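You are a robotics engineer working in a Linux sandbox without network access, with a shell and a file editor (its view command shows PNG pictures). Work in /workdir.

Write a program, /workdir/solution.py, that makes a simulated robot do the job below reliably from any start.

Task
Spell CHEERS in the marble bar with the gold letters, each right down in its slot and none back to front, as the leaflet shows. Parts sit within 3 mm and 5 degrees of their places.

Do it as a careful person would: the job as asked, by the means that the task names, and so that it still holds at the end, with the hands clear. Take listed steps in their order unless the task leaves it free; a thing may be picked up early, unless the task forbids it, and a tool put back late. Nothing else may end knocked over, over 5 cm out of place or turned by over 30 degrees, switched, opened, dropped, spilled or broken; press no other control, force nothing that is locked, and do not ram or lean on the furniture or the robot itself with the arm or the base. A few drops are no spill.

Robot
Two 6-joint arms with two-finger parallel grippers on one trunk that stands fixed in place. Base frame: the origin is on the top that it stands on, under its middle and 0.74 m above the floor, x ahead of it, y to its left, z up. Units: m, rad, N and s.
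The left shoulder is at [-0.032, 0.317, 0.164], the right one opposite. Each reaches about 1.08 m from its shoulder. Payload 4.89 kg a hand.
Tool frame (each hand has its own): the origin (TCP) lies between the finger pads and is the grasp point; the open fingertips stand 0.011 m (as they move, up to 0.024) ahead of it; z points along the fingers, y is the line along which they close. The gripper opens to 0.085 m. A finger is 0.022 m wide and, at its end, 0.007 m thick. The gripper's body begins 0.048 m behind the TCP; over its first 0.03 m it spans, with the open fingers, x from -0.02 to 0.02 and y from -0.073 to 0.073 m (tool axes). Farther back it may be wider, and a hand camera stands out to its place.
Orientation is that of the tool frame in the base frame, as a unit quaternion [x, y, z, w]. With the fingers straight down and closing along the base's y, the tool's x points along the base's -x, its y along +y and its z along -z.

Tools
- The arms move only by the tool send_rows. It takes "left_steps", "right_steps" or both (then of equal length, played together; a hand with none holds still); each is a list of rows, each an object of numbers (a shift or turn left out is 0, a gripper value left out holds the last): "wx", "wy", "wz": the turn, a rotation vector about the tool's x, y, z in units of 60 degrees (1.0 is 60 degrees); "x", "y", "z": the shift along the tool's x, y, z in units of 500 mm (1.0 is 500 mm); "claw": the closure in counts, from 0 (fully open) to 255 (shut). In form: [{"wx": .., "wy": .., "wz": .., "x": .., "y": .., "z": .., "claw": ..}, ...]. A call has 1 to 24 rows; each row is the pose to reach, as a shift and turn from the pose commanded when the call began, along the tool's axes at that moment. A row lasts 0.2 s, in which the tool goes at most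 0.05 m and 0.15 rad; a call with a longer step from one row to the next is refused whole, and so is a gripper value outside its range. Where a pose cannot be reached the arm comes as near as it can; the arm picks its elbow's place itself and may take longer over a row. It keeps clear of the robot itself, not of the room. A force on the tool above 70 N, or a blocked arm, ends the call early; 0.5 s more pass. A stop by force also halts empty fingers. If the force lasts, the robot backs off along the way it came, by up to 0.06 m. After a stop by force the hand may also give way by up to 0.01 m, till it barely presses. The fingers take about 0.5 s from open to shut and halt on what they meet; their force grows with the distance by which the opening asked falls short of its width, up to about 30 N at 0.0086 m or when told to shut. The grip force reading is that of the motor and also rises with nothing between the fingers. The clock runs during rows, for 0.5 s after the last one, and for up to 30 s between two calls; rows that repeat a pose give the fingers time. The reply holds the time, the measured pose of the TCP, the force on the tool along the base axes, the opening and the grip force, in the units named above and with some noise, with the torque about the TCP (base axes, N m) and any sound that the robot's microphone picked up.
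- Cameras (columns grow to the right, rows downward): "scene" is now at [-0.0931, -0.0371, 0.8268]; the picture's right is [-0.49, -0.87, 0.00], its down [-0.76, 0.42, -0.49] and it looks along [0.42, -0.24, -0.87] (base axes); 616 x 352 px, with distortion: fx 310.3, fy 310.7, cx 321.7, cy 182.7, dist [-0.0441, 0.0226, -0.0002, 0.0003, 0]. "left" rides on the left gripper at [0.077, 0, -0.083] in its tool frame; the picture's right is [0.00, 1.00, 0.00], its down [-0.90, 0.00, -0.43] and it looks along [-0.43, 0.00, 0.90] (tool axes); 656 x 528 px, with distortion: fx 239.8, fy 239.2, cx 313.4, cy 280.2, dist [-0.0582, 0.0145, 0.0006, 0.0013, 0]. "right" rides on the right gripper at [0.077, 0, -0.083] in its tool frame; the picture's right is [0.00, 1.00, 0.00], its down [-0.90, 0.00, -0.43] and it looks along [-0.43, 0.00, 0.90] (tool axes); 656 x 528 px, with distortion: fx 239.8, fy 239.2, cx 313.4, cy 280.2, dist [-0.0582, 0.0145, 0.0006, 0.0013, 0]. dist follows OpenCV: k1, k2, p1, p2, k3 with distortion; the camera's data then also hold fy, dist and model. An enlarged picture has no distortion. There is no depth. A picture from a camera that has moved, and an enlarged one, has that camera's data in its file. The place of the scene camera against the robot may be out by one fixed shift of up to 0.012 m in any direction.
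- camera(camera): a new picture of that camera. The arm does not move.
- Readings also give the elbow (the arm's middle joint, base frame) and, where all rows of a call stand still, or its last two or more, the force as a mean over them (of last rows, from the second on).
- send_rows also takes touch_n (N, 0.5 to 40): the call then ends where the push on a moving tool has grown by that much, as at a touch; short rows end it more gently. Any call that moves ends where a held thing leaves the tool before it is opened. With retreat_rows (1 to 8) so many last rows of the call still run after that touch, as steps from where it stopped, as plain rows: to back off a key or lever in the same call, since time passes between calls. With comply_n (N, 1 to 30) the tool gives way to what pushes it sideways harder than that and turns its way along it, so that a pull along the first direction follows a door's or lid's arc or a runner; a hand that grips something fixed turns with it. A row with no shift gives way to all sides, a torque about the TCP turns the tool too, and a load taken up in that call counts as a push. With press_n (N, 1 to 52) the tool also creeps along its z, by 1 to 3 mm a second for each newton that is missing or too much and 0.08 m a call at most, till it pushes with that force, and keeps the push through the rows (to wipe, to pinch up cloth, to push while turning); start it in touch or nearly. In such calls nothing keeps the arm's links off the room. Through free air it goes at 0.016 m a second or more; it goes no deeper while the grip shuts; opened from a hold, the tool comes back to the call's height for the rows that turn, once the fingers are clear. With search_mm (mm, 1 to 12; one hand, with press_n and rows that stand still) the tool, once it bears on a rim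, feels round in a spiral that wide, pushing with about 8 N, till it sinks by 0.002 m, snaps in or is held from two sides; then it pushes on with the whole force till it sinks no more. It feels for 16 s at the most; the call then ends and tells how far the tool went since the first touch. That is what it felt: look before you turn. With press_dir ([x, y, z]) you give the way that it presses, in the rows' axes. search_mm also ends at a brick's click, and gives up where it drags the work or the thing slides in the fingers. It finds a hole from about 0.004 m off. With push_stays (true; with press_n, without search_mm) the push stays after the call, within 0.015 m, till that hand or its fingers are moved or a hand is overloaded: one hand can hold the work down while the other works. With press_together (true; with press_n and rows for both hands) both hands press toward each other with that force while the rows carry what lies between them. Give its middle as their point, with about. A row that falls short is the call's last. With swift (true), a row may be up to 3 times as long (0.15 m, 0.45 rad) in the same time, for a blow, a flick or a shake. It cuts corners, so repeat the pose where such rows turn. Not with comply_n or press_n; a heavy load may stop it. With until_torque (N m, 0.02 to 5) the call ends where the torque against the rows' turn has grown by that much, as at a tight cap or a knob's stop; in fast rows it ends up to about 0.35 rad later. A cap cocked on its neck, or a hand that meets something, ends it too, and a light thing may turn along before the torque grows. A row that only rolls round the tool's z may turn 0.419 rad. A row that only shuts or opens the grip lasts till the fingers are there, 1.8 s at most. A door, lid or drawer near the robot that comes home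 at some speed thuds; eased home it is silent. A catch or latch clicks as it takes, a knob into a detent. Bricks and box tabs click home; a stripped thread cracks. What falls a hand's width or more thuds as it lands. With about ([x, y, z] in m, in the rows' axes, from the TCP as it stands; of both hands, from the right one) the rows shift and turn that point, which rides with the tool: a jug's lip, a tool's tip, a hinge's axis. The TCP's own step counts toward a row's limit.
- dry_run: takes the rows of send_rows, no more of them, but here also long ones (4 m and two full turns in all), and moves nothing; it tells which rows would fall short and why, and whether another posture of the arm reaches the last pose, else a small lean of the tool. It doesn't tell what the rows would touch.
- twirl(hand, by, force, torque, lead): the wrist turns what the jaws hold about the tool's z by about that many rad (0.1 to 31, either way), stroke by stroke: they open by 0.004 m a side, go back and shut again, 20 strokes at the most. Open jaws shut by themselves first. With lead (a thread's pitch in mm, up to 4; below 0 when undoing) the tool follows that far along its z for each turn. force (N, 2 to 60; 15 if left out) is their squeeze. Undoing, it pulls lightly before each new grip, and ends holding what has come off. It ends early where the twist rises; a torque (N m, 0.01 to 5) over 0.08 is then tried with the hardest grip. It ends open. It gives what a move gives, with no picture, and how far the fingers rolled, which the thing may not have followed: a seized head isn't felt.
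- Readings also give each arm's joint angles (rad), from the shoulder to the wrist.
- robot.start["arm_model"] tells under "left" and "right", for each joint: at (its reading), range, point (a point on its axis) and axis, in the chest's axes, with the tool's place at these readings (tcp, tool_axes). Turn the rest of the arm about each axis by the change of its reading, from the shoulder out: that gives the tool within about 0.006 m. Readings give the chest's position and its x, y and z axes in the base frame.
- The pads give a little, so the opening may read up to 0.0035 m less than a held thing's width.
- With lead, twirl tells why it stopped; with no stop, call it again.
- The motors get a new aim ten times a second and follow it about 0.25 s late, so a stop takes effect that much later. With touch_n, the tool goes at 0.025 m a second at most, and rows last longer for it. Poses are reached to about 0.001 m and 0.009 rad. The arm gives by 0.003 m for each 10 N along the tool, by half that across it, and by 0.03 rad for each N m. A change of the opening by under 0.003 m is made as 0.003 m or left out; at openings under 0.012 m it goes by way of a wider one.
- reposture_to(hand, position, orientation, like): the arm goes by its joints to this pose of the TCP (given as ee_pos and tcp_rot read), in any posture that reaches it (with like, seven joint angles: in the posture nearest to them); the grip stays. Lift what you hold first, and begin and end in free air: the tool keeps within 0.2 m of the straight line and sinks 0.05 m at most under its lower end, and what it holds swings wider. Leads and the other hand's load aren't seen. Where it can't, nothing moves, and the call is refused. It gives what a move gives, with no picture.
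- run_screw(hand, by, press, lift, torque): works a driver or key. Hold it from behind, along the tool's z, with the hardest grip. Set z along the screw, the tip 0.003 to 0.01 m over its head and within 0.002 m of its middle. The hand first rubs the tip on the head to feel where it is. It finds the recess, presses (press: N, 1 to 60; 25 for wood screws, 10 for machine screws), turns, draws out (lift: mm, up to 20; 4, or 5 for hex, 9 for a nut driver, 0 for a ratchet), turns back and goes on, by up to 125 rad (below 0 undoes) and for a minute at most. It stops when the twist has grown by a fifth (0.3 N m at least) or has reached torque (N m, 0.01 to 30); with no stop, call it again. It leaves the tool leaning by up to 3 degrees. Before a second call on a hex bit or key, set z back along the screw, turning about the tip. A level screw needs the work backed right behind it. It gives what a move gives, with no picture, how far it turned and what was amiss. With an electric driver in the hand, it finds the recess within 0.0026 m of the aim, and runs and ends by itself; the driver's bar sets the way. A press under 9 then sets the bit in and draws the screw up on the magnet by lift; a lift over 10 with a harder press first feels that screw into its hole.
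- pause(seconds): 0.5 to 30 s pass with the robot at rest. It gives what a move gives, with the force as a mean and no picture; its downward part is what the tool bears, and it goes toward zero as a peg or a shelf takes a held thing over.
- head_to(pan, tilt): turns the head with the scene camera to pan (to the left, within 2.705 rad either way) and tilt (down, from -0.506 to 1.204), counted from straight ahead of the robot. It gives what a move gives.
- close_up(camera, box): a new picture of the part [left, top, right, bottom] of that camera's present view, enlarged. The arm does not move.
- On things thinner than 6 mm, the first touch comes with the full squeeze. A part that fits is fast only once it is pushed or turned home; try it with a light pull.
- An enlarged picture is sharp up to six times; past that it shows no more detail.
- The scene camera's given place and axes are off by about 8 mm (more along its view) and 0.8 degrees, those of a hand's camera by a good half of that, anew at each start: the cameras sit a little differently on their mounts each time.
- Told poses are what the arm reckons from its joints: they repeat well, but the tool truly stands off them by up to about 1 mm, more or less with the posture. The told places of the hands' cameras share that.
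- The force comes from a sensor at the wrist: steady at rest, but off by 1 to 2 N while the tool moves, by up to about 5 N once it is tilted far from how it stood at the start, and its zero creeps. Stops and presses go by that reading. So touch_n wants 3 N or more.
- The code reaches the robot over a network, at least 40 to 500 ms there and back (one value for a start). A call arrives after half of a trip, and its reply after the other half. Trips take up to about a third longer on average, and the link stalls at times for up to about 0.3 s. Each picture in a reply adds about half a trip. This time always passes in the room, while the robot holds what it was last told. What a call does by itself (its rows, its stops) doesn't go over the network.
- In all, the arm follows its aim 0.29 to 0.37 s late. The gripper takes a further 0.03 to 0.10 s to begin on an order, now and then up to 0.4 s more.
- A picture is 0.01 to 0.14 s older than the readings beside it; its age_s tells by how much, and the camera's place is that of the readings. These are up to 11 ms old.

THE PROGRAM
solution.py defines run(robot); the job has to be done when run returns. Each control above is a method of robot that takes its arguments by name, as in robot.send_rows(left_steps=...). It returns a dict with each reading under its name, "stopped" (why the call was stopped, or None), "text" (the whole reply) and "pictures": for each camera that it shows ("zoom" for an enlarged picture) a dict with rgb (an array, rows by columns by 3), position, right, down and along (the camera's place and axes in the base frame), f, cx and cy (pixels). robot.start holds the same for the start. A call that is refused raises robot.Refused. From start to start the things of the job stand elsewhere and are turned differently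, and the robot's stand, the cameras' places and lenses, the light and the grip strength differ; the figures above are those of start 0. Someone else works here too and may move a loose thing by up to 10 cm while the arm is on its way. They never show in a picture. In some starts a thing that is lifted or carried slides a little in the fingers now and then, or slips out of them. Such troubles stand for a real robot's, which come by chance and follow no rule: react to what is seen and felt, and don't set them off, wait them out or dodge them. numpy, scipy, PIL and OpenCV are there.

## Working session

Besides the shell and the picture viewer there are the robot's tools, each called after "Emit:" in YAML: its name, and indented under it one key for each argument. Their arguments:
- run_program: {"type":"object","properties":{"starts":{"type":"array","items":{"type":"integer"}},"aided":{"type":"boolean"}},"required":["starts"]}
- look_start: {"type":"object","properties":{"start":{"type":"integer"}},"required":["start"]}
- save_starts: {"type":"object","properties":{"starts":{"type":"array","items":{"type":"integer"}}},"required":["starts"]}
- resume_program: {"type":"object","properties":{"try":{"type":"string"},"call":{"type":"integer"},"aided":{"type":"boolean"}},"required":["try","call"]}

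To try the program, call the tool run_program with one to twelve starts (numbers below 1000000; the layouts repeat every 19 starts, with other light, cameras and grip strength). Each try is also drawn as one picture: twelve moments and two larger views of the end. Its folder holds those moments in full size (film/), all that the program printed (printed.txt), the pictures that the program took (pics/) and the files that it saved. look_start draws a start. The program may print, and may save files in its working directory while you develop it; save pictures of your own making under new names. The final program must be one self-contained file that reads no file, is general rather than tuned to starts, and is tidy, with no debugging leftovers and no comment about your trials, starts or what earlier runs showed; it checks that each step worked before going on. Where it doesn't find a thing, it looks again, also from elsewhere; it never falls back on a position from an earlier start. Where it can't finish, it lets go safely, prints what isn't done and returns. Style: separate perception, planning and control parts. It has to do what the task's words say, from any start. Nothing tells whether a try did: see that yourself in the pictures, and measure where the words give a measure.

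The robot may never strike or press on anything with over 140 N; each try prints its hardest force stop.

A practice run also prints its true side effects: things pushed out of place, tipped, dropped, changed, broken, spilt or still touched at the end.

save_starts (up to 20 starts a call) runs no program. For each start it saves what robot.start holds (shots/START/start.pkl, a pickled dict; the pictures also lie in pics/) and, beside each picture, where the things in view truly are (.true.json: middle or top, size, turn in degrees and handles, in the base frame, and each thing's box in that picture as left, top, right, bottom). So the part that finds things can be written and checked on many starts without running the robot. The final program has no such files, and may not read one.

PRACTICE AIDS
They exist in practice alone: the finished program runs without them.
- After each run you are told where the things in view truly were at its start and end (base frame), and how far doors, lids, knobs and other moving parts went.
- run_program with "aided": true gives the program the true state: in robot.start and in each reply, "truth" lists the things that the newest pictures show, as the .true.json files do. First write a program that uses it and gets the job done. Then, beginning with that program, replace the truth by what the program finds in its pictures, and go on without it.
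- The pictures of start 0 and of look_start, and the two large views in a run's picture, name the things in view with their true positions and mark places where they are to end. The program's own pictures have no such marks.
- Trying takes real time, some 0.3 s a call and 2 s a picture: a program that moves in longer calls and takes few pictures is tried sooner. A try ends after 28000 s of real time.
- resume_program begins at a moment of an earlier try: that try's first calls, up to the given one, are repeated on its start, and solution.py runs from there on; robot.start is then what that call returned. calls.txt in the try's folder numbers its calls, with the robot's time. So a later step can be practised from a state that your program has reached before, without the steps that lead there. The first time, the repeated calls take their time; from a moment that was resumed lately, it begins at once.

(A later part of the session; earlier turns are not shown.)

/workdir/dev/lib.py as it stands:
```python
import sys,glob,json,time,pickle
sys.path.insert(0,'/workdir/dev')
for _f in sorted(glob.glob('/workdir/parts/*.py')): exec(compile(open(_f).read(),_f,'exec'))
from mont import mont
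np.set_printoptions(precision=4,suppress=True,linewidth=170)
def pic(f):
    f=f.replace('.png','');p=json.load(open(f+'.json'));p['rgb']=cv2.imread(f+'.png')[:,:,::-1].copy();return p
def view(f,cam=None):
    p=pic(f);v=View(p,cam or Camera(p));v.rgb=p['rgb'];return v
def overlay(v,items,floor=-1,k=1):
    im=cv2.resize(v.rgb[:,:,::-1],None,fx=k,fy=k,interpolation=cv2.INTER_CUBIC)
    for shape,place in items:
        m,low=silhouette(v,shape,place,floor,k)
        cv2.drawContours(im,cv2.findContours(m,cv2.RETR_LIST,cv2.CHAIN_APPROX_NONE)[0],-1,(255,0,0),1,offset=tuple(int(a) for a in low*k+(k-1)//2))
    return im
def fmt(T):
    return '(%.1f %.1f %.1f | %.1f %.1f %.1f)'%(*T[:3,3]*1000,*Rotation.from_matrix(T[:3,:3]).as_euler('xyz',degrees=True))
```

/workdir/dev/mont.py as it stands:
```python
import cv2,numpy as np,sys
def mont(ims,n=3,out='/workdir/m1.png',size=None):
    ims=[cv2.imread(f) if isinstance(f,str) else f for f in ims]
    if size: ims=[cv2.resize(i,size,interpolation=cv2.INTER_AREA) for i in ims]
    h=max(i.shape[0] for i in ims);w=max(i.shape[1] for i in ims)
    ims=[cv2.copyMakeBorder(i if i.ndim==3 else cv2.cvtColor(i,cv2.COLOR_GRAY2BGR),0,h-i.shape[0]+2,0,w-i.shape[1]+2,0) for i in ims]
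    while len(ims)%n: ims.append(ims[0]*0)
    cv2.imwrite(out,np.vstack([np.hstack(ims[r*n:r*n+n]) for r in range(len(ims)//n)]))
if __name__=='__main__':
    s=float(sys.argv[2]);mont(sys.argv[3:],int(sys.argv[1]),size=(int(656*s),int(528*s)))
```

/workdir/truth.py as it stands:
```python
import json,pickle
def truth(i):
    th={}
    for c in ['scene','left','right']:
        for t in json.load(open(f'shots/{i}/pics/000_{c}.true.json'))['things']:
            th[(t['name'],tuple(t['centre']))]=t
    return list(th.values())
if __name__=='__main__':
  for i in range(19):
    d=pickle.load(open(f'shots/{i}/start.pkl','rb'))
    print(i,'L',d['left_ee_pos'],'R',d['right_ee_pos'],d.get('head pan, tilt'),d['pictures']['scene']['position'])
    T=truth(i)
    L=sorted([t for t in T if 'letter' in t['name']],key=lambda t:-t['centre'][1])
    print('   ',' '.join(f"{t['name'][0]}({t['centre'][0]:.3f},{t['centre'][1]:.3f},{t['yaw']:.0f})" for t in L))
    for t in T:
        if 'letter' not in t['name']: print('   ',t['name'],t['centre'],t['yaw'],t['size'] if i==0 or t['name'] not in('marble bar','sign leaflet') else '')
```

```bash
        end = self.row_length / 2 + 0.165
        return [block(np.eye(4), (-far, -far, -1), (far, far, 0)), behind,
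                block(self.row, (-far, 0.35, -1), (far, far, far)),
                block(self.row, (-far, -0.125, -1), (-end, far, 0.16 - RACK_HEIGHT))]

    def room(self, without=None, with_bar=True):
        blocks = self.surroundings()
        if self.row is not None:
            blocks.append(self.rack_block())
            if not self.letters:
                half = np.array([self.row_length / 2, THICKNESS / 2])
                blocks.append(block(self.row, (*-half, 0), (*half, LETTER_HEIGHT)))
        if self.bar is not None and with_bar:
            blocks.append(self.bar_block())
        blocks += [letter_block(letter.pose) for letter in self.letters if letter is not without]
        return Room(blocks, self.bases)


class Room:
    """The things that a hand keeps off."""

    def __init__(self, blocks, bases):
        self.planes = np.array(blocks).transpose(1, 0, 2)
        self.bases = bases

    def distance(self, points):
        return (self.planes[..., :3] @ points.T + self.planes[..., 3:]).max(axis=0).min()

    def base_distance(self, points):
        return min(np.maximum(np.linalg.norm(points[:, :2] - base[:2], axis=1) - BASE_RADIUS,
                              points[:, 2] - 0.26).min() for base in self.bases)

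    def clearance(self, chain, tool, joints, opening, load=None):
        """The least distance of the hand, its load and the arm from the things."""
        points = hand_points(round(opening, 3))
        points = apply(tool, points if load is None else np.vstack([points, load]))
        if self.base_distance(points) < 0:
            return -1.0
        return min(self.distance(points), self.distance(chain.limbs(joints)) - 0.06)

    def least_clearance(self, chain, path, opening, load=None, joints=None, enough=-1.0):
        """The least clearance along a path of close poses; -1 where the arm cannot follow it."""
        least = np.inf
        for tool in path:
            joints = chain.solve(tool, joints)
            if joints is None:
                return -1.0
            least = min(least, self.clearance(chain, tool, joints, opening, load))
            if least <= enough:
                break
        return least


def routes(room, chain, start, joints, goal, opening, load=None, margin=0.015):
    """Lists of waypoints to the goal that keep clear of the room, the lowest first."""
    goal_joints = chain.solve(goal)
    if goal_joints is None:
        return
    margin = min(margin, room.clearance(chain, goal, goal_joints, opening, load))
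    if margin < 0:
        return
    margin = min(margin, room.clearance(chain, start, joints, opening, load)) - 0.001
    higher = max(start[2, 3], goal[2, 3])
    for height, arced in itertools.product((0, higher, *(higher + np.array([0.03, 0.07, 0.13, 0.22]))), (False, True)):
        ends = [at_height(end, max(height, end[2, 3])) for end in (start, goal)]
        first, last = chain.solve(ends[0], joints), chain.solve(ends[1], goal_joints)
        if first is None or last is None:
            continue
        # The joints say which way round the hand turns.
        shares = np.linspace(0, 1, 2 + int(np.abs(last - first).max() / 0.4))[1:-1]
        sweep = [chain.forward(first + share * (last - first))[0] for share in shares]
        if not arced:
            for tool, share in zip(sweep, shares):
                tool[:3, 3] = ends[0][:3, 3] + share * (ends[1][:3, 3] - ends[0][:3, 3])
        waypoints = [ends[0], *sweep, ends[1], goal]
        path = steps_along(start, waypoints, 0.02, 0.15)
        if room.least_clearance(chain, path, opening, load, joints, enough=margin) > margin:
            yield waypoints


def viewpoint(target, distance, yaw, lean=0.0, azimuth=0.0):
    """The tool's pose whose camera has the target straight ahead, with the fingers leaning towards an azimuth."""
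    rotation = turn(-lean * rot_z(azimuth)[:, 1]) @ rot_z(yaw) @ DOWN
    return pose(rotation, target - rotation @ (CAMERA_MOUNT + distance * UP))


def face_viewpoints(place, height=0.04):
    """Viewpoints on the faces of what stands at a place, the squarest first."""
    target = apply(place, (0, 0, height))
    normal = heading(place) + np.pi / 2
    for swing, lean, distance in itertools.product((0, -0.4, 0.4, -0.75, 0.75, -1.0, 1.0), (0.85, 0.65), (0.27, 0.36)):
        yield viewpoint(target, distance, normal + swing, lean, normal + swing)


def face_grips(shape):
    """Poses of the tool in a letter's frame that pinch its faces from above."""
    pad = box_points((-0.011, 0, 0.034), (0.011, 0, 0.071), 0.002)
    x = max(np.linspace(-0.012, 0.012, 5),
            key=lambda x: (shape.distance(pad + (x, 0, 0)) < 0).mean() * (1 - abs(x) / 0.03))
    return [pose(rot_y(lean) @ rot_z(yaw) @ DOWN, (x, 0, 0.056))
            for lean in (0, 0.3, -0.3) for yaw in (np.pi, 0)]


def bar_goal(scene):
    """Where the bar lies well: along the rack, with room beside it and its last slot clear of the right arm."""
    goal = at_height(scene.row @ shift(y=-LANE), BAR_SIZE[2])
    along, across, _ = apply(inverse(goal), scene.bases[-1])
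    return goal @ shift(x=along - np.sqrt(max(0.19 ** 2 - across ** 2, 0)) - SLOT_PLACES[-1])


def bar_lies_well(scene):
    slots = np.array([slot_pose(scene.bar, index)[:3, 3] for index in scene.free])
    along, across, _ = apply(inverse(scene.row), slots).T
    last = apply(inverse(bar_goal(scene)), slots[-1])[0] - SLOT_PLACES[-1]
    return np.all(np.abs(across + LANE) < 0.03) and abs(last) < 0.015


def dragged(bar, index, targets):
    """The bar's poses as one of its slots is drawn through these points and the rest trails."""
    trail = 0.3 * np.sign(-SLOT_PLACES[index])
    poses = [bar]
    for step in steps_along(pose(None, slot_pose(bar, index)[:3, 3]), [pose(None, t) for t in targets], 0.01, 1):
        held = slot_pose(poses[-1], index)
        aside = apply(inverse(held), step[:3, 3])[1]
        poses.append(pose(rot_z(heading(held) - aside / trail), step[:3, 3]) @ shift(x=-SLOT_PLACES[index]))
    return poses


def bar_drags(scene):
    """Ways to slide the bar towards its goal, the best first: a grip in its frame, and its poses."""
    goal = bar_goal(scene)
    outline = box_points((*-BAR_SIZE[:2] / 2, -0.01), (*BAR_SIZE[:2] / 2, -0.01), 0.02)
    rack = Room([scene.rack_block()], scene.bases)
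    wall = (SLOT_SIZE[1] + BAR_SIZE[1]) / 4
    drags = []
    for index, straight in itertools.product(scene.free, (0, 0.3, 0.6)):
        start, end = slot_pose(scene.bar, index)[:3, 3], slot_pose(goal, index)[:3, 3]
        poses = dragged(scene.bar, index, [start + straight * goal[:3, 0] * (goal[:3, 0] @ (end - start)), end])
        points = np.vstack([apply(place, outline) for place in poses[1:]])
        room = min(rack.distance(points), rack.base_distance(points) + 0.015, 0.005)
        miss = max(gap(slot_pose(poses[-1], k), slot_pose(goal, k))[0] for k in (0, -1))
        drags.append((miss - 10 * room - 0.3 * abs(SLOT_PLACES[index]), index, poses))
    for _, index, poses in sorted(drags, key=lambda drag: drag[0]):
        for yaw in (np.pi, 0):
            yield pose(rot_z(yaw) @ DOWN, (SLOT_PLACES[index], -wall, fingertip(0.033) - 0.007)), poses
E
sed -i 's/^import itertools$/import functools\nimport itertools/' parts/00_head.py
cat > parts/40_control.py <<'E'


# ======================================================================
# Control
# ======================================================================

FREE, CARRYING, GENTLE = (0.04, 0.13), (0.025, 0.1), (0.008, 0.04)  # The most that a row shifts and turns.
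PARKED = {"left": 0.5, "right": -2.75}  # The way that an idle arm faces.
READY = 0.036  # The fingers' opening beside a letter.


class Dropped(Trouble):
    """The held letter has left the fingers."""


class Link:
    """The robot, and its latest readings."""

    def __init__(self, robot):
        self.robot = robot
        self.readings = dict(robot.start)

    def call(self, name, **arguments):
        try:
            reply = getattr(self.robot, name)(**arguments)
        except self.robot.Refused as refusal:
            raise Trouble(f"the robot refused {name}: {refusal}") from refusal
        self.readings.update(reply)
        return reply


class Arm:
    """One arm with its gripper and its camera."""

    def __init__(self, link, side):
        start = link.robot.start
        self.link, self.side = link, side
        self.chain = Chain(start["arm_model"][side], pose(np.array(start["chest axes"]).T, start["chest position"]))
        self.camera = Camera(start["pictures"][side])
        self.letter = None  # What it holds,
        self.hold = None    # and that letter's pose in the tool's frame.

    def reading(self, name):
        return np.array(self.link.readings[f"{self.side}_{name}"], float)

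    @property
    def tool(self):
        return pose(Rotation.from_quat(self.reading("tcp_rot")).as_matrix(), self.reading("ee_pos"))

    @property
    def joints(self):
        return self.reading("joint angles")[self.chain.used]

    @property
    def opening(self):
        return float(self.reading("gripper_width"))

    @property
    def load(self):
        return None if self.letter is None else apply(self.hold, self.letter.shape.skin)

    def _rows(self, poses):
        tool = self.tool
        rows = [np.r_[apply(inverse(tool), place[:3, 3]) / 0.5, rotation_between(tool, place) / (np.pi / 3)]
                for place in poses]
        return [dict(zip(("x", "y", "z", "wx", "wy", "wz"), map(float, row))) for row in rows]

    def _send(self, rows, **options):
        """Send rows; returns why they were stopped, if they were."""
        stopped = self.link.call("send_rows", **{f"{self.side}_steps": rows}, **options)["stopped"]
        if self.letter is not None:
            self.letter.pose = self.tool @ self.hold
            if self.opening < THICKNESS / 2 or "left the tool" in (stopped or ""):
                name, self.letter = self.letter.shape.name, None
                raise Dropped(f"the letter {name} slipped out of the fingers")
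        return stopped

    def _play(self, waypoints, pace, **options):
        steps = steps_along(self.tool, waypoints, *pace) + waypoints[-1:]
        for first in range(0, len(steps), 24):
            stopped = self._send(self._rows(steps[first:first + 24]), **options)
            if stopped:
                return stopped
        return None

    def move(self, waypoints, pace=None):
        stopped = self._play(waypoints, pace or (FREE if self.letter is None else CARRYING))
        if stopped or gap(self.tool, waypoints[-1])[0] > 0.01:
            raise Trouble(f"the {self.side} arm did not get there: {stopped or 'out of reach'}")

    def settle(self, goal):
        """Go to a near pose, and take out what the arm misses it by."""
        for _ in range(3):
            distance, angle = gap(self.tool, goal)
            if distance < 0.0003 and angle < 0.004:
                return
            self.move([goal], (0.015, 0.06))

    def feel(self, goal, force):
        """Go slowly towards a pose; returns whether the hand met something on the way."""
        return self._play([goal], (0.005, 0.04), touch_n=force) is not None

    def press(self, direction, force, **options):
        """Push along a direction in the base frame."""
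        along = [float(part) for part in self.tool[:3, :3].T @ direction]
        self._send([{"x": 0.0}] * 8, press_n=force, press_dir=along, **options)

    def open_to(self, opening):
        self.letter = None
        self._send([{"claw": round(np.interp(opening, (0, 0.018, 0.0356, 0.0525, WIDEST), (255, 200, 150, 100, 0)))}] * 2)

    def pinch(self, width):
        """Shut the fingers, and check that something of this width is between them."""
        self._send([{"claw": 255}] * 3)
        if abs(self.opening - width) > 0.004:
            raise Trouble(f"the fingers shut to {self.opening:.3f} m instead of {width:.3f} m")

    def reaches(self, waypoints):
        """Whether the robot itself lets the arm go through these poses."""
        text = self.link.call("dry_run", **{f"{self.side}_steps": self._rows(waypoints)})["text"]
        return "fall short" not in text

    def travel(self, room, goal):
        """Go to a pose by a way that is clear; returns whether there was one."""
        ways = routes(room, self.chain, self.tool, self.joints, goal, self.opening, self.load)
        for waypoints in itertools.islice(ways, 4):
            if self.reaches(waypoints):
                self.move(waypoints)
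                return True
        return False

    def go(self, room, goal):
        if not self.travel(room, goal):
            raise Trouble(f"the {self.side} arm has no clear way")

    def look(self):
        return View(self.link.call("camera", camera=self.side)["pictures"][self.side], self.camera)

    def look_closely(self, wide, points):
        """An enlarged picture of the part of a view that shows these points."""
        pixels = np.clip(wide.project(points), 0, wide.size)
        low, high = pixels.min(axis=0), pixels.max(axis=0)
        half = np.clip(((high - low) / wide.size).max() * 0.55, 1 / 12, 1 / 2) * wide.size
        middle = np.clip((low + high) / 2, half, wide.size - half)
        box = [int(value) for value in np.r_[middle - half, middle + half]]
        return View(self.link.call("close_up", camera=self.side, box=box)["pictures"]["zoom"], self.camera)


def letter_bounds(place, margin):
    half = np.array([FOOT_HALF, THICKNESS / 2]) + margin
    return apply(place, box_points((*-half, -TAB_LENGTH - margin), (*half, LETTER_HEIGHT + margin), 1.0))


class Job:
    """The steps of spelling the word."""

    def __init__(self, robot):
        link = Link(robot)
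        self.arms = [Arm(link, side) for side in ("left", "right")]
        self.arm = self.arms[0]
        self.scene = Scene([arm.chain.base for arm in self.arms])

    def room(self, **options):
        """The room as the working arm has to see it."""
        return self.scene.room(**{"without": self.arm.letter, **options})

    # ------------------------------------------------------------ the arms

    def park(self, arm):
        arm.go(self.scene.room(), arm.chain.forward(arm.chain.facing(PARKED[arm.side]))[0])

    def use(self, arm):
        """Make this arm the working one, with the other out of its way."""
        if arm is not self.arm:
            self.park(self.arm)
            self.arm = arm
        if not arm.camera.calibrated:
            self.calibrate([])

    def look_from(self, viewpoints):
        """A view from the first of these poses that the arm can go to, or None."""
        room = self.room()
        for goal in viewpoints:
            if room.least_clearance(self.arm.chain, [goal], self.arm.opening) > 0.012 and self.arm.travel(room, goal):
                return self.arm.look()
        return None

    # ---------------------------------------------------------- the survey

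    def survey(self):
        """Find the bar and the row of letters from above, and calibrate the first camera."""
        scene = self.scene
        for arm in self.arms:
            arm.move([at_height(arm.tool, max(arm.tool[2, 3], HEADROOM + 0.05))])
        self.park(self.arms[1])
        views, row = [], None
        for x, y in ((0.33, -0.25), (0.17, -0.25), (0.25, 0.05), (0.25, -0.38), (0.45, 0.0), (0.45, -0.3)):
            views += filter(None, [self.look_from([viewpoint(np.array([x, y, 0]), HEADROOM + 0.13, 0)])])
            scene.bar, row = (find_bar(views, scene.free), find_row(views)) if views else (None, None)
            if scene.bar is not None and row is not None:
                break
        else:
            raise Trouble("the bar or the letters could not be found")
        scene.row, scene.row_length = row
        views = self.calibrate(views)
        scene.row, scene.row_length = find_row(views) or row

    def calibrate(self, views):
        """Look at the slots from several sides to learn how the camera sits on the hand."""
        scene = self.scene
        for attempt in range(3):
            if attempt or not views:
                views = [self.locate_bar()]
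            targets = [slot_pose(scene.bar, index)[:3, 3] for index in sorted(scene.free, key=lambda k: abs(k - 2.4))]
            for yaw, lean in ((1.4, 0.0), (0.0, 0.45), (-1.4, 0.0)):
                views += filter(None, [self.look_from(viewpoint(target, distance, yaw, lean)
                                                      for distance in (0.24, 0.3) for target in targets)])
            scene.bar, _ = fit_bar(views, scene.bar, scene.free, calibrate=True)
            if len(views) > 2 and all(max(fit_bar([view], scene.bar, scene.free)[1].values()) > 0.7 for view in views):
                self.arm.camera.calibrated = True
                return views
            self.arm.camera.mount_error = np.eye(4)
        raise Trouble(f"the {self.arm.side} camera could not be calibrated")

    def track_bar(self, view, needed):
        """Refit the bar in a view; returns whether the needed slot is still where it was, or nearly."""
        bar, seen = fit_bar([view], self.scene.bar, self.scene.free)
        if seen[needed] < 0.5:
            return False
        self.set_bar(bar)
        return True

    def set_bar(self, bar):
        for letter in self.scene.spelt:
            letter.pose = bar @ inverse(self.scene.bar) @ letter.pose
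        self.scene.bar = bar

    def locate_bar(self):
        """Find the bar afresh from above; returns the view that showed it."""
        scene = self.scene
        middle = (slot_pose(scene.bar, scene.free[0]) + slot_pose(scene.bar, scene.free[-1]))[:3, 3] / 2
        for offset in ((0.03, 0, 0), (0.1, 0.1, 0), (0, -0.1, 0), (0.12, -0.1, 0), (0, 0.12, 0)):
            view = self.look_from(viewpoint(middle + offset, distance, yaw)
                                  for distance in (0.32, 0.4) for yaw in (0, 0.8, -0.8))
            bar = view and find_bar([view], scene.free)
            if bar is not None:
                self.set_bar(bar)
                return view
        raise Trouble("the bar could not be found")

    def read_rack(self):
        """Look at the faces of the letters in the rack, and tell which is which."""
        scene = self.scene
        views = []
        for arm, shares in zip(self.arms, ((-0.33, 0, 0.33), (0.4, 0.15, -0.2))):
            self.use(arm)
            for share in shares:
                part = scene.row @ shift(x=share * scene.row_length)
                wide = self.look_from(face_viewpoints(part))
                if wide is not None:
                    views += [wide, arm.look_closely(wide, apply(part, box_points((-0.12, 0, 0), (0.12, 0, 0.08), 1.0)))]
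            read = [recognise(views, place) for place in letter_places(views, scene.row, scene.row_length)] if views else []
            names = [letter.shape.name for letter, share, lead in read if share > 0.6 and lead > 0.04]
            if all(names.count(name) >= WORD.count(name) for name in WORD):
                scene.letters = [letter for letter, _, _ in read]
                return
        raise Trouble("not all of the word's letters were seen in the rack")

    # ------------------------------------------------------------- the bar

    def fetch_bar(self):
        """Slide the bar to where the hands reach all of its free slots."""
        for _ in range(5):
            if bar_lies_well(self.scene):
                return
            self.drag_bar()
            self.locate_bar()

    def drag_bar(self):
        """Pinch the wall between a slot and the bar's side, and draw the bar along the table."""
        scene, wall = self.scene, (BAR_SIZE[1] - SLOT_SIZE[1]) / 2
        room = scene.room(with_bar=False)
        for arm, (grip, poses) in itertools.product(self.arms_in_turn(), bar_drags(scene)):
            path = [poses[0] @ shift(z=0.06) @ grip] + [place @ grip for place in poses]
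            if room.least_clearance(arm.chain, path, wall + 0.006, enough=0.003) > 0.003:
                break
        else:
            raise Trouble("the bar cannot be slid from where it lies")
        index = np.argmin(np.abs(SLOT_PLACES - grip[0, 3]))
        self.use(arm)
        arm.open_to(wall + 0.005)
        arm.go(self.room(), scene.bar @ shift(z=0.06) @ grip)
        if not self.track_bar(arm.look(), index):
            return
        arm.settle(scene.bar @ shift(z=0.012) @ grip)
        arm.feel(scene.bar @ grip, 6)
        if arm.tool[2, 3] < (scene.bar @ grip)[2, 3] + 0.0025:
            arm.pinch(wall)
            arm.move([place @ inverse(poses[0]) @ arm.tool for place in poses[1:]], GENTLE)
            self.set_bar(poses[-1])
            arm.open_to(wall + 0.005)
        arm.move([shift(z=0.06) @ arm.tool], GENTLE)

    def arms_in_turn(self):
        return sorted(self.arms, key=lambda arm: arm is not self.arm)

    # --------------------------------------------------------- the letters

    def choose_grip(self, letter, place):
        """An arm and a grip that serve both to take the letter and to put it at the place."""
        room = self.scene.room(without=letter)
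        for grip, arm in itertools.product(face_grips(letter.shape), self.arms_in_turn()):
            if all(room.least_clearance(arm.chain, [shift(z=rise) @ end @ grip for rise in (0, 0.03, 0.06)], READY,
                                        enough=0.003) > 0.003 for end in (letter.pose, place)):
                return arm, grip
        raise Trouble(f"no hand can bring the letter {letter.shape.name} to its slot")

    def take(self, letter, grip):
        """Pinch a standing letter by its faces and draw it out of its socket."""
        arm, floor = self.arm, letter.pose[2, 3]
        arm.open_to(READY)
        arm.go(self.room(), letter.pose @ grip @ shift(z=-0.065))
        views = [arm.look()]
        letter.pose = fit_letter(views, letter.shape, letter.pose, (0.0007, 0.003, 0.0003, 0.005, 0.003, 0.01), floor)
        if overlap(views, letter.shape, letter.pose, floor)[1] < 0.6:
            raise Trouble(f"the letter {letter.shape.name} is not where it was")
        goal = letter.pose @ grip
        arm.settle(goal @ shift(z=-0.05))
        if arm.feel(goal, 6):
            raise Trouble(f"the fingers met something beside the letter {letter.shape.name}")
        arm.settle(goal)
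        arm.pinch(THICKNESS)
        arm.letter, arm.hold = letter, inverse(arm.tool) @ letter.pose
        arm.move([letter.pose @ shift(z=0.024) @ inverse(arm.hold)], GENTLE)
        arm.move([shift(z=0.02) @ arm.tool])

    def bring(self, index):
        """Carry the letter to beside its slot, and measure both there."""
        arm, scene = self.arm, self.scene
        letter = arm.letter
        arm.travel(self.room(), shift(*-0.055 * scene.row[:3, 1]) @ arm.tool)
        for _ in range(3):
            beside = [slot_pose(scene.bar, index) @ shift(y=y, z=z) @ inverse(arm.hold)
                      for y, z in ((0.052, 0.04), (-0.052, 0.04), (0.04, 0.11))]
            if not any(arm.travel(self.room(), goal) for goal in beside):
                raise Trouble("there is no clear way to the slot")
            wide = arm.look()
            if self.track_bar(wide, index):
                break
            self.locate_bar()
        else:
            raise Trouble("the slot could not be seen")
        close = arm.look_closely(wide, letter_bounds(letter.pose, 0.012))
        arm.hold, share = find_in_hand(close, letter.shape, arm.tool, arm.hold)
        letter.pose = arm.tool @ arm.hold

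    def insert(self, place):
        """Lower the held letter into the socket at this place; returns whether it went right down."""
        arm = self.arm

        def over(height):
            return place @ shift(z=height) @ inverse(arm.hold)

        def height():
            return apply(inverse(place), arm.letter.pose[:3, 3])[2]

        arm.go(self.room(), over(TAB_LENGTH + 0.012))
        arm.settle(over(TAB_LENGTH + 0.005))
        arm.feel(over(-0.004), 5)
        if height() > TAB_LENGTH / 2:
            arm.press(-UP, 10, search_mm=4)
        elif height() > 0.001:
            arm.press(-UP, 10, comply_n=3)
        if height() < TAB_LENGTH / 2:
            return True
        arm.move([shift(z=0.025) @ arm.tool], GENTLE)
        return False

    def let_go(self):
        arm = self.arm
        arm.open_to(READY)
        arm.move([arm.tool @ shift(z=-0.07)], (0.015, 0.06))

    def sits_well(self, letter, index):
        """Look at a letter in the bar from above and from the side, and measure how it sits."""
        arm, scene = self.arm, self.scene
        views = []
        above = arm.tool
        slot = slot_pose(scene.bar, index)
        for offset in (None, 0.11):
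            wide = arm.look() if offset is None else self.look_from(
                shift(*(side * offset * slot[:3, 1] + rise * UP)) @ above for rise in (0.01, 0.06) for side in (1, -1))
            if wide is not None:
                views.append(arm.look_closely(wide, letter_bounds(letter.pose, 0.006)))
        letter.pose = fit_letter(views, letter.shape, letter.pose, (0.004,) * 3 + (0.05,) * 3, BAR_SIZE[2])
        distance, angle = gap(letter.pose, slot)
        return overlap(views, letter.shape, letter.pose, BAR_SIZE[2])[1] > 0.7 and distance < 0.0025 and angle < 0.06

    def set_letter(self, index):
        scene = self.scene
        spare = [letter for letter in scene.letters if letter.shape.name == WORD[index] and letter not in scene.spelt]
        letter = min(spare, key=lambda letter: gap(letter.pose, slot_pose(scene.bar, index))[0])
        arm, grip = self.choose_grip(letter, slot_pose(scene.bar, index))
        self.use(arm)
        self.take(letter, grip)
        for _ in range(4):
            self.bring(index)
            if self.insert(slot_pose(scene.bar, index)):
                break
        self.let_go()
        self.sits_well(letter, index)
        scene.spelt.append(letter)

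    def spell(self):
        self.survey()
        self.read_rack()
        self.fetch_bar()
        for index in range(len(WORD)):
            self.set_letter(index)
        self.park(self.arm)


def run(robot):
    try:
        Job(robot).spell()
    except Trouble as trouble:
        print(f"Not done: {trouble}")
E
cat > dev/wrap.py <<'E'


# ---- DEV ONLY ----
import time as _t, traceback as _tb, pickle as _pk
_LOG=open('log.txt','w');_J=[]
np.set_printoptions(precision=4,suppress=True,linewidth=170)
def log(*a): print(*a,file=_LOG,flush=True)
def fmt(T):
    if isinstance(T,np.ndarray) and T.shape==(4,4): return '(%.1f %.1f %.1f | %.1f %.1f %.1f)'%(*T[:3,3]*1000,*Rotation.from_matrix(T[:3,:3]).as_euler('xyz',degrees=True))
    if isinstance(T,Letter): return T.shape.name+fmt(T.pose)
    if isinstance(T,Shape): return T.name
    if isinstance(T,Arm): return T.side
    if isinstance(T,(tuple,list)): return '['+' '.join(map(fmt,T[:8]))+']'
    if isinstance(T,dict): return '{'+' '.join('%s:%s'%(k,fmt(v)) for k,v in T.items())+'}'
    if isinstance(T,(float,np.floating)): return '%.4g'%T
    if isinstance(T,(View,Room,Job,Scene)) or hasattr(T,'__next__'): return type(T).__name__[0]+str(getattr(T,'n',''))
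    return str(T)[:120]
_D=[0];_N=[0]
def _trace(owner,name,after=None,args=True):
    f=owner[name] if isinstance(owner,dict) else getattr(owner,name,None)
    if f is None: return
    def g(*a,**k):
        _D[0]+=1;n=_N[0]
        try: r=f(*a,**k)
        except Exception as e: log('  '*_D[0]+'!!',name,'#%d'%_N[0],repr(e)[:150]);raise
        finally: _D[0]-=1
        log('  '*_D[0]+name,'#%d-%d'%(n,_N[0]),fmt(a) if args else '','->',fmt(r),after(a,r) if after else '');return r
    if isinstance(owner,dict): owner[name]=g
    else: setattr(owner,name,g)
def _truth(near=None):
    T=_J[0].arm.link.readings.get('truth') or []
    if near is not None: T=sorted([t for t in T if 'letter' in t['name']],key=lambda t:np.linalg.norm(t['centre']-near))[:1]
    else: T=[t for t in T if 'marble' in t['name']]
    return ' '.join('TRUE %s %s %s'%(t['name'][0],t['centre'],{k:v for k,v in t.items() if k in('yaw','tilt','roll','pitch')}) for t in T)
def _lt(l):
    if l is None: return ''
    c=apply(l.pose,(0,0,.0305));return fmt(l)+' mid %s '%c+_truth(c)
_call=Link.call
def _c(self,name,**k):
    r=_call(self,name,**k);_N[0]+=1
    ex=[l[:150] for l in r['text'].split('\n') if not l.startswith(('left_','right_','chest','clock','head')) and 'allow a turn' not in l and 'every row is in reach' not in l and 'picture' not in l.lower() and l.strip()]
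    if ex: log('  '*_D[0]+'   @%d'%_N[0],name,{a:b for a,b in k.items() if 'steps' not in a},ex)
    return r
Link.call=_c
_vi=View.__init__
def _v(self,*a): _vi(self,*a);self.n=_N[0]
View.__init__=_v
_ji=Job.__init__
def _j(self,r): _ji(self,r);_J.append(self)
Job.__init__=_j
G=globals()
for _n in ('find_bar','find_row','recognise'): _trace(G,_n,args=False)
_trace(G,'find_in_hand')
_trace(Job,'calibrate',lambda a,r:fmt(a[0].arm.camera.mount_error)+fmt(a[0].scene.bar)+_truth(),False)
for _n in ('track_bar','locate_bar'): _trace(Job,_n,lambda a,r:fmt(a[0].scene.bar)+_truth())
for _n in ('park','drag_bar','choose_grip','set_letter','read_rack','survey','let_go'): _trace(Job,_n)
for _n in ('take','bring','insert'): _trace(Job,_n,lambda a,r:_lt(a[0].arm.letter)+' F %s'%a[0].arm.reading('wrist_force'))
_trace(Job,'sits_well',lambda a,r:fmt(inverse(slot_pose(a[0].scene.bar,a[2]))@a[1].pose)+_lt(a[1]))
for _n in ('feel','press'): _trace(Arm,_n,lambda a,r:fmt(a[0].tool)+' F %s'%a[0].reading('wrist_force'))
_run=run
def run(robot):
    t=_t.time()
    try: _run(robot)
    except Exception: log(_tb.format_exc());print('CRASH',_tb.format_exc()[-400:])
    j=_J[0];log('real %.0f cpu %.0f clock %s'%(_t.time()-t,_t.process_time(),j.arm.link.readings['clock']))
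    _pk.dump({a.side:(a.camera.cast,a.camera.mount_error) for a in j.arms},open('cams.pkl','wb'))
E
cat > build.sh <<'E'
#!/bin/bash
# ./build.sh [extra dev files]  -> solution.py ; no args = final
cd /workdir; cat parts/*.py "$@" > solution.py; python3 -m py_compile solution.py && wc -l solution.py
E
chmod +x build.sh; ./build.sh dev/wrap.py
cat > dev/t3.py <<'E'
exec(open('/workdir/dev/lib.py').read())
st=pickle.load(open('/workdir/shots/12/start.pkl','rb'))
class R: start=st
j=Job(R());sc=j.scene
for a in j.arms:
    for az in (0,PARKED[a.side]): print(a.side,az,fmt(a.chain.forward(a.chain.facing(az))[0]))
    print(a.chain.solve(a.tool),a.joints)
    t=time.time();w=next(routes(sc.room(),a.chain,at_height(a.tool,.33),a.chain.solve(at_height(a.tool,.33)),a.chain.forward(a.chain.facing(PARKED[a.side]))[0],.085));print(len(w),time.time()-t)
import truth as tr
for i in range(19):
    T=tr.truth(i);b=[t for t in T if 'marble' in t['name']]
    if not b: continue
    b=b[0];y0=-.074 if i in(4,12) else -.024
    sc.bar=pose(rot_z(np.radians(b['yaw'])),(*b['centre'][:2],.028));sc.row=pose(rot_z(-np.pi/2),(.29,y0-3.5*.076,.024));sc.row_length=.584
    out=[fmt(sc.bar)]
    for k in range(4):
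        if bar_lies_well(sc): break
        room=sc.room(with_bar=False)
        for arm,(grip,poses) in itertools.product(j.arms,bar_drags(sc)):
            path=[poses[0]@shift(z=.06)@grip]+[p@grip for p in poses]
            c=room.least_clearance(arm.chain,path,.0335,enough=.003)
            if c>.003: break
        else: out.append('NONE');break
        outline=box_points((-.205,-.035,-.01),(.205,.035,-.01),.01);pts=np.vstack([apply(p,outline) for p in poses]);rk=Room([sc.rack_block()],sc.bases)
        sc.bar=poses[-1];out.append('%s x%.2f %.3f r%.3f b%.3f %s'%(arm.side[0],grip[0,3],c,rk.distance(pts),rk.base_distance(pts)+.015,fmt(sc.bar)))
    print(i,*out)
E
cd /workdir; PYTHONPATH=/workdir python3 dev/t3.py
```

```text
1346 solution.pyTraceback (most recent call last):
  File "/workdir/dev/t3.py", line 1, in <module>
    exec(open('/workdir/dev/lib.py').read())
    ~~~~^^^^^^^^^^^^^^^^^^^^^^^^^^^^^^^^^^^^
  File "<string>", line 3, in <module>
  File "/workdir/parts/00_head.py", line 10, in <module>
    import cv2
ModuleNotFoundError: No module named 'cv2'
```

```bash
cd /workdir; wc -l parts/*; sed -i "s#^sys.path.insert(0,'/workdir/dev')#sys.path[:0]=['/workdir/dev','/workdir']#" dev/lib.py; python3 dev/t3.py
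```

```text
  110 parts/00_head.py
  121 parts/10_shapes.py
  337 parts/20_perception.py
  285 parts/30_planning.py
  427 parts/40_control.py
 1280 total
left 0 (461.7 285.9 405.1 | -180.0 -0.0 -180.0)
left 0.5 (476.8 495.0 405.1 | -180.0 -0.0 -151.4)
[0.6972 0.1117 1.473  1.5833 1.5695 0.6972] [0.698 0.112 1.473 1.585 1.571 0.696]
5 0.02592754364013672
right 0 (461.8 -286.2 405.1 | 180.0 -0.0 -180.0)
right -2.75 (-260.4 -697.3 405.1 | 180.0 -0.0 22.4)
[-1.5616  0.1207  1.6349  1.7557  1.5708 -1.5615] [-1.562  0.12   1.635  1.756  1.571 -1.562]
6 0.025681018829345703
0 (196.0 -313.0 28.0 | 0.0 0.0 -91.0) l x-0.17 0.021 r0.033 b0.019 (167.7 -86.9 28.0 | 0.0 0.0 -83.8) l x0.17 0.021 r0.044 b0.059 (151.8 -87.8 28.0 | 0.0 0.0 -90.6)
1 (201.0 -301.0 28.0 | 0.0 0.0 -82.0) l x-0.17 0.021 r0.004 b0.041 (173.3 -86.2 28.0 | 0.0 0.0 -81.9) l x0.17 0.021 r0.031 b0.059 (152.3 -87.8 28.0 | 0.0 0.0 -90.8)
2 (179.0 -249.0 28.0 | 0.0 0.0 -92.0) l x-0.17 0.021 r0.047 b-0.002 (161.6 -87.4 28.0 | 0.0 0.0 -86.0)
3 (193.0 -301.0 28.0 | 0.0 0.0 -85.0) l x-0.17 0.021 r0.022 b0.028 (168.3 -86.8 28.0 | 0.0 0.0 -83.6) l x0.17 0.021 r0.042 b0.059 (151.8 -87.8 28.0 | 0.0 0.0 -90.6)
4 (200.0 -347.0 28.0 | 0.0 0.0 -92.0) l x-0.10 0.021 r0.026 b0.017 (160.5 -87.3 28.0 | 0.0 0.0 -83.9)
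5 (203.0 -253.0 28.0 | 0.0 0.0 -87.0) l x-0.17 0.021 r0.019 b0.037 (173.7 -86.1 28.0 | 0.0 0.0 -81.7) l x0.17 0.021 r0.030 b0.059 (152.3 -87.8 28.0 | 0.0 0.0 -90.8)
6 (177.0 -266.0 28.0 | 0.0 0.0 -92.0) l x-0.17 0.021 r0.049 b-0.003 (160.6 -87.5 28.0 | 0.0 0.0 -86.3)
7 (185.0 -338.0 28.0 | 0.0 0.0 -84.0) l x-0.17 0.021 r0.027 b0.018 (164.0 -87.2 28.0 | 0.0 0.0 -85.1)
8 (176.0 -261.0 28.0 | 0.0 0.0 -91.0) l x-0.17 0.021 r0.053 b-0.002 (160.6 -87.5 28.0 | 0.0 0.0 -86.3)
9 (211.0 -251.0 28.0 | 0.0 0.0 -85.0) l x-0.17 0.021 r0.004 b0.050 (179.5 -85.2 28.0 | 0.0 0.0 -79.7) l x0.17 0.021 r0.017 b0.059 (152.9 -87.8 28.0 | 0.0 0.0 -91.0)
10 (205.0 -273.0 28.0 | 0.0 0.0 -96.0) l x-0.17 0.012 r0.007 b0.014 (170.6 -86.5 28.0 | 0.0 0.0 -82.8) l x0.17 0.021 r0.037 b0.059 (152.0 -87.8 28.0 | 0.0 0.0 -90.7)
11 (210.0 -330.0 28.0 | 0.0 0.0 -86.0) l x-0.17 0.021 r0.009 b0.040 (173.4 -86.2 28.0 | 0.0 0.0 -81.9) l x0.17 0.021 r0.031 b0.059 (152.3 -87.8 28.0 | 0.0 0.0 -90.8)
12 (193.0 -357.0 28.0 | 0.0 0.0 -100.0) l x-0.10 0.021 r0.005 b0.002 (159.9 -87.3 28.0 | 0.0 0.0 -84.3)
13 (223.0 -279.0 28.0 | 0.0 0.0 -89.0) l x-0.17 0.016 r0.005 b0.051 (180.0 -85.1 28.0 | 0.0 0.0 -79.5) l x0.17 0.021 r0.016 b0.059 (152.9 -87.8 28.0 | 0.0 0.0 -91.0)
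14 (202.0 -313.0 28.0 | 0.0 0.0 -89.0) l x-0.17 0.021 r0.027 b0.029 (170.4 -86.6 28.0 | 0.0 0.0 -82.9) l x0.17 0.021 r0.037 b0.059 (152.0 -87.8 28.0 | 0.0 0.0 -90.7)
15 (184.0 -243.0 28.0 | 0.0 0.0 -81.0) l x-0.17 0.021 r0.017 b0.034 (168.7 -86.8 28.0 | 0.0 0.0 -83.5) l x0.17 0.021 r0.041 b0.059 (151.9 -87.8 28.0 | 0.0 0.0 -90.6)
16 (185.0 -313.0 28.0 | 0.0 0.0 -89.0) l x-0.17 0.021 r0.044 b0.012 (163.9 -87.2 28.0 | 0.0 0.0 -85.2)
17 (217.0 -308.0 28.0 | 0.0 0.0 -89.0) l x-0.17 0.021 r0.011 b0.044 (176.4 -85.7 28.0 | 0.0 0.0 -80.8) l x0.17 0.021 r0.024 b0.059 (152.6 -87.8 28.0 | 0.0 0.0 -90.9)
18 (204.0 -272.0 28.0 | 0.0 0.0 -88.0) l x-0.17 0.021 r0.022 b0.034 (173.0 -86.2 28.0 | 0.0 0.0 -82.0) l x0.17 0.021 r0.032 b0.059 (152.3 -87.8 28.0 | 0.0 0.0 -90.8)
```

Emit:
run_program:
  starts: [6]
  aided: true

```text
start 6: the program ran to its end; ended at 93 s after 74 calls; force stops 0; side effects: flute bowl0 is still touched; picture: runs/009_start6/film.png
truly, at the start (base frame, m): marble bar middle [0.177, -0.266, 0.014], turned -92.0 degrees; c-shaped letter middle [0.29, -0.48, 0.054], turned -90.0 degrees; h-shaped letter middle [0.29, -0.556, 0.055], turned -90.0 degrees; e-shaped letter middle [0.29, -0.024, 0.055], turned -90.0 degrees; e-shaped letter middle [0.29, -0.328, 0.055], turned 90.0 degrees; r-shaped letter middle [0.29, -0.176, 0.055], turned -90.0 degrees; s-shaped letter middle [0.29, -0.1, 0.054], turned 90.0 degrees; sign leaflet middle [0.526, -0.33, 0.133], turned -106.0 degrees; t-shaped letter middle [0.29, -0.252, 0.055], turned -90.0 degrees
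truly, at the end (base frame, m): marble bar middle [0.177, -0.266, 0.014], turned -92.0 degrees; c-shaped letter middle [0.29, -0.48, 0.054], turned -90.0 degrees; h-shaped letter middle [0.29, -0.556, 0.055], turned -90.0 degrees; e-shaped letter middle [0.29, -0.024, 0.055], turned -90.0 degrees; e-shaped letter middle [0.29, -0.328, 0.055], turned 90.0 degrees; r-shaped letter middle [0.29, -0.176, 0.055], turned -90.0 degrees; s-shaped letter middle [0.29, -0.1, 0.054], turned 90.0 degrees; t-shaped letter middle [0.29, -0.252, 0.055], turned -90.0 degrees; o-shaped letter middle [0.29, -0.404, 0.054], turned -90.0 degrees; flute leaflet middle [0.539, 0.47, 0.133], turned -90.0 degrees; sign leaflet middle [0.526, -0.33, 0.133], turned -106.0 degrees; flute bowl middle [0.24, 0.202, 0.076], turned -90.0 degrees
Not done: not all of the word's letters were seen in the rack
```

```bash
cd /workdir; cut -c1-220 runs/009_start6/log.txt; ls runs/009_start6/pics/*.png | xargs -n1 basename | tr '\n' ' '
```

```text
  park #2-5 [J right] -> None 
     @8 camera {'camera': 'left'} ['taken']
  find_bar #8-8  -> (175.9 -265.2 28.0 | 0.0 0.0 -91.9) 
  find_row #8-8  -> None 
     @11 camera {'camera': 'left'} ['taken']
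  find_bar #11-11  -> (176.0 -265.7 28.0 | 0.0 0.0 -91.9) 
  find_row #11-11  -> [(288.9 -293.0 24.0 | 0.0 0.0 -90.2) 0.594] 
       @14 camera {'camera': 'left'} ['taken']
       @17 camera {'camera': 'left'} ['taken']
       @20 camera {'camera': 'left'} ['taken']
  calibrate #11-20  -> [V8 V11 V14 V17 V20] (-2.4 -0.9 1.6 | -0.1 0.4 -0.1)(177.4 -265.7 28.0 | 0.0 0.0 -91.5)TRUE m [0.177, -0.266, 0.014] {'yaw': -92.0, 'tilt': 0}
  find_row #20-20  -> [(289.9 -290.0 24.0 | 0.0 0.0 -90.0) 0.592] 
survey #0-20 [J] -> None 
     @23 camera {'camera': 'left'} ['taken']
     @24 close_up {'camera': 'left', 'box': [180, 60, 449, 276]} ['2.30 times; it has an f, cx and cy of its own']
     @27 camera {'camera': 'left'} ['taken']
     @28 close_up {'camera': 'left', 'box': [179, 62, 446, 278]} ['2.30 times; it has an f, cx and cy of its own']
     @31 camera {'camera': 'left'} ['taken']
     @32 close_up {'camera': 'left', 'box': [232, 87, 419, 238]} ['3.30 times; it has an f, cx and cy of its own']
  recognise #32-32  -> [E(290.2 -23.6 24.9 | -0.0 0.1 -90.0) 0.9253 0.1405] 
  recognise #32-32  -> [S(290.4 -99.7 24.6 | 0.0 -0.1 90.1) 0.9309 0.1839] 
  recognise #32-32  -> [R(290.4 -175.8 24.8 | 0.0 -0.0 -89.8) 0.9371 0.1495] 
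  recognise #32-32  -> [T(290.4 -251.9 24.6 | 0.0 -0.0 -90.0) 0.9094 0.478] 
  recognise #32-32  -> [E(290.2 -328.0 24.7 | -0.1 -0.1 90.2) 0.8248 0.1088] 
  recognise #32-32  -> [O(290.1 -404.3 24.8 | -0.0 -0.3 -91.6) 0.8975 0.1518] 
  park #32-35 [J left] -> None 
         @39 camera {'camera': 'right'} ['taken']
      find_bar #39-39  -> (172.6 -266.6 28.0 | 0.0 0.0 -91.1) 
    locate_bar #35-39 [J] -> V39 (172.6 -266.6 28.0 | 0.0 0.0 -91.1)TRUE m [0.177, -0.266, 0.014] {'yaw': -92.0, 'tilt': 0}
       @42 camera {'camera': 'right'} ['taken']
       @45 camera {'camera': 'right'} ['taken']
       @46 dry_run {} ["right hand would fall short: row 4, 5 (row 4: the arm would meet the robot's body; short by 0.018 m and 0.332 rad; no clear posture reaches the last p"]
       @47 dry_run {} ["right hand would fall short: row 4, 5 (row 4: the arm would meet the robot's body; short by 0.01 m and 0.367 rad; no clear posture reaches the last po"]
       @48 dry_run {} ["right hand would fall short: row 4, 5 (row 4: the arm would meet the robot's body; short by 0.015 m and 0.297 rad; no clear posture reaches the last p"]
       @49 dry_run {} ["right hand would fall short: row 4, 5 (row 4: the arm would meet the robot's body; short by 0.01 m and 0.314 rad; no clear posture reaches the last po"]
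       @52 camera {'camera': 'right'} ['taken']
  calibrate #35-52  -> [V39 V42 V45 V52] (2.3 7.8 -2.7 | 0.3 -0.6 0.3)(176.3 -266.1 28.0 | 0.0 0.0 -91.7)TRUE m [0.177, -0.266, 0.014] {'yaw': -92.0, 'tilt': 0}
     @53 dry_run {} ["right hand would fall short: row 8, 9, 10, 11, 12, 13, 14 (row 8: the arm would meet the robot's body; short by 0.023 m and 0.192 rad; no clear postur"]
     @54 dry_run {} ["right hand would fall short: row 9, 10, 11, 12, 13, 14 (row 9: the arm would meet the robot's body; short by 0.017 m and 0.157 rad; no clear posture r"]
     @55 dry_run {} ["right hand would fall short: row 5, 6, 7, 8, 9, 10, 11, 12, 13, 14 (row 5: the arm would meet the robot's body; short by 0.011 m and 0.07 rad; no clea"]
     @56 dry_run {} ["right hand would fall short: row 11, 12, 13, 14 (row 11: the arm would meet the robot's body; short by 0.019 m and 0.192 rad; no clear posture reaches"]
     @57 dry_run {} ["right hand would fall short: row 10, 11, 12, 13 (row 10: the arm would meet the robot's body; short by 0.021 m and 0.157 rad; no clear posture reaches"]
     @58 dry_run {} ["right hand would fall short: row 5, 6, 7, 8, 9, 10, 11, 12, 13 (row 5: the arm would meet the robot's body; short by 0.016 m and 0.105 rad; no clear p"]
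     @59 dry_run {} ["right hand would fall short: row 11, 12, 13 (row 11: the arm would meet the robot's body; short by 0.022 m and 0.157 rad; no clear posture reaches the"]
     @60 dry_run {} ["right hand would fall short: row 5, 6, 7, 8, 9, 10, 11, 12, 13 (row 5: the arm would meet the robot's body; short by 0.016 m and 0.105 rad; no clear p"]
     @64 camera {'camera': 'right'} ['taken']
     @65 close_up {'camera': 'right', 'box': [208, 87, 397, 239]} ['3.27 times; it has an f, cx and cy of its own']
     @69 camera {'camera': 'right'} ['taken']
     @70 close_up {'camera': 'right', 'box': [233, 88, 416, 235]} ['3.39 times; it has an f, cx and cy of its own']
     @73 camera {'camera': 'right'} ['taken']
     @74 close_up {'camera': 'right', 'box': [183, 59, 447, 271]} ['2.34 times; it has an f, cx and cy of its own']
  recognise #74-74  -> [E(290.0 -23.5 24.7 | -0.1 0.1 -90.5) 0.8889 0.1651] 
  recognise #74-74  -> [S(289.9 -99.6 24.0 | 0.4 -0.1 90.0) 0.8908 0.1934] 
  recognise #74-74  -> [R(290.3 -175.9 24.5 | 0.2 -0.0 -89.5) 0.9097 0.1418] 
  recognise #74-74  -> [T(289.5 -252.1 24.8 | 0.2 0.1 -90.9) 0.8607 0.4852] 
  recognise #74-74  -> [E(288.8 -328.0 25.3 | -0.2 -0.1 91.5) 0.7934 0.1341] 
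  recognise #74-74  -> [O(288.7 -404.1 25.5 | 0.0 -0.2 -92.8) 0.5734 0.1658] 
  !! read_rack #74 Trouble("not all of the word's letters were seen in the rack")
real 103 cpu 10 clock 93.0
000_left.png 000_right.png 000_scene.png 009_left.png 013_left.png 016_left.png 020_left.png 023_left.png 027_left.png 028_zoom.png 031_left.png 032_zoom.png 036_left.png 037_zoom.png 046_right.png 050_right.png 053_right.png 061_right.png 075_right.png 076_zoom.png 081_right.png 082_zoom.png 086_right.png 087_zoom.png 
```

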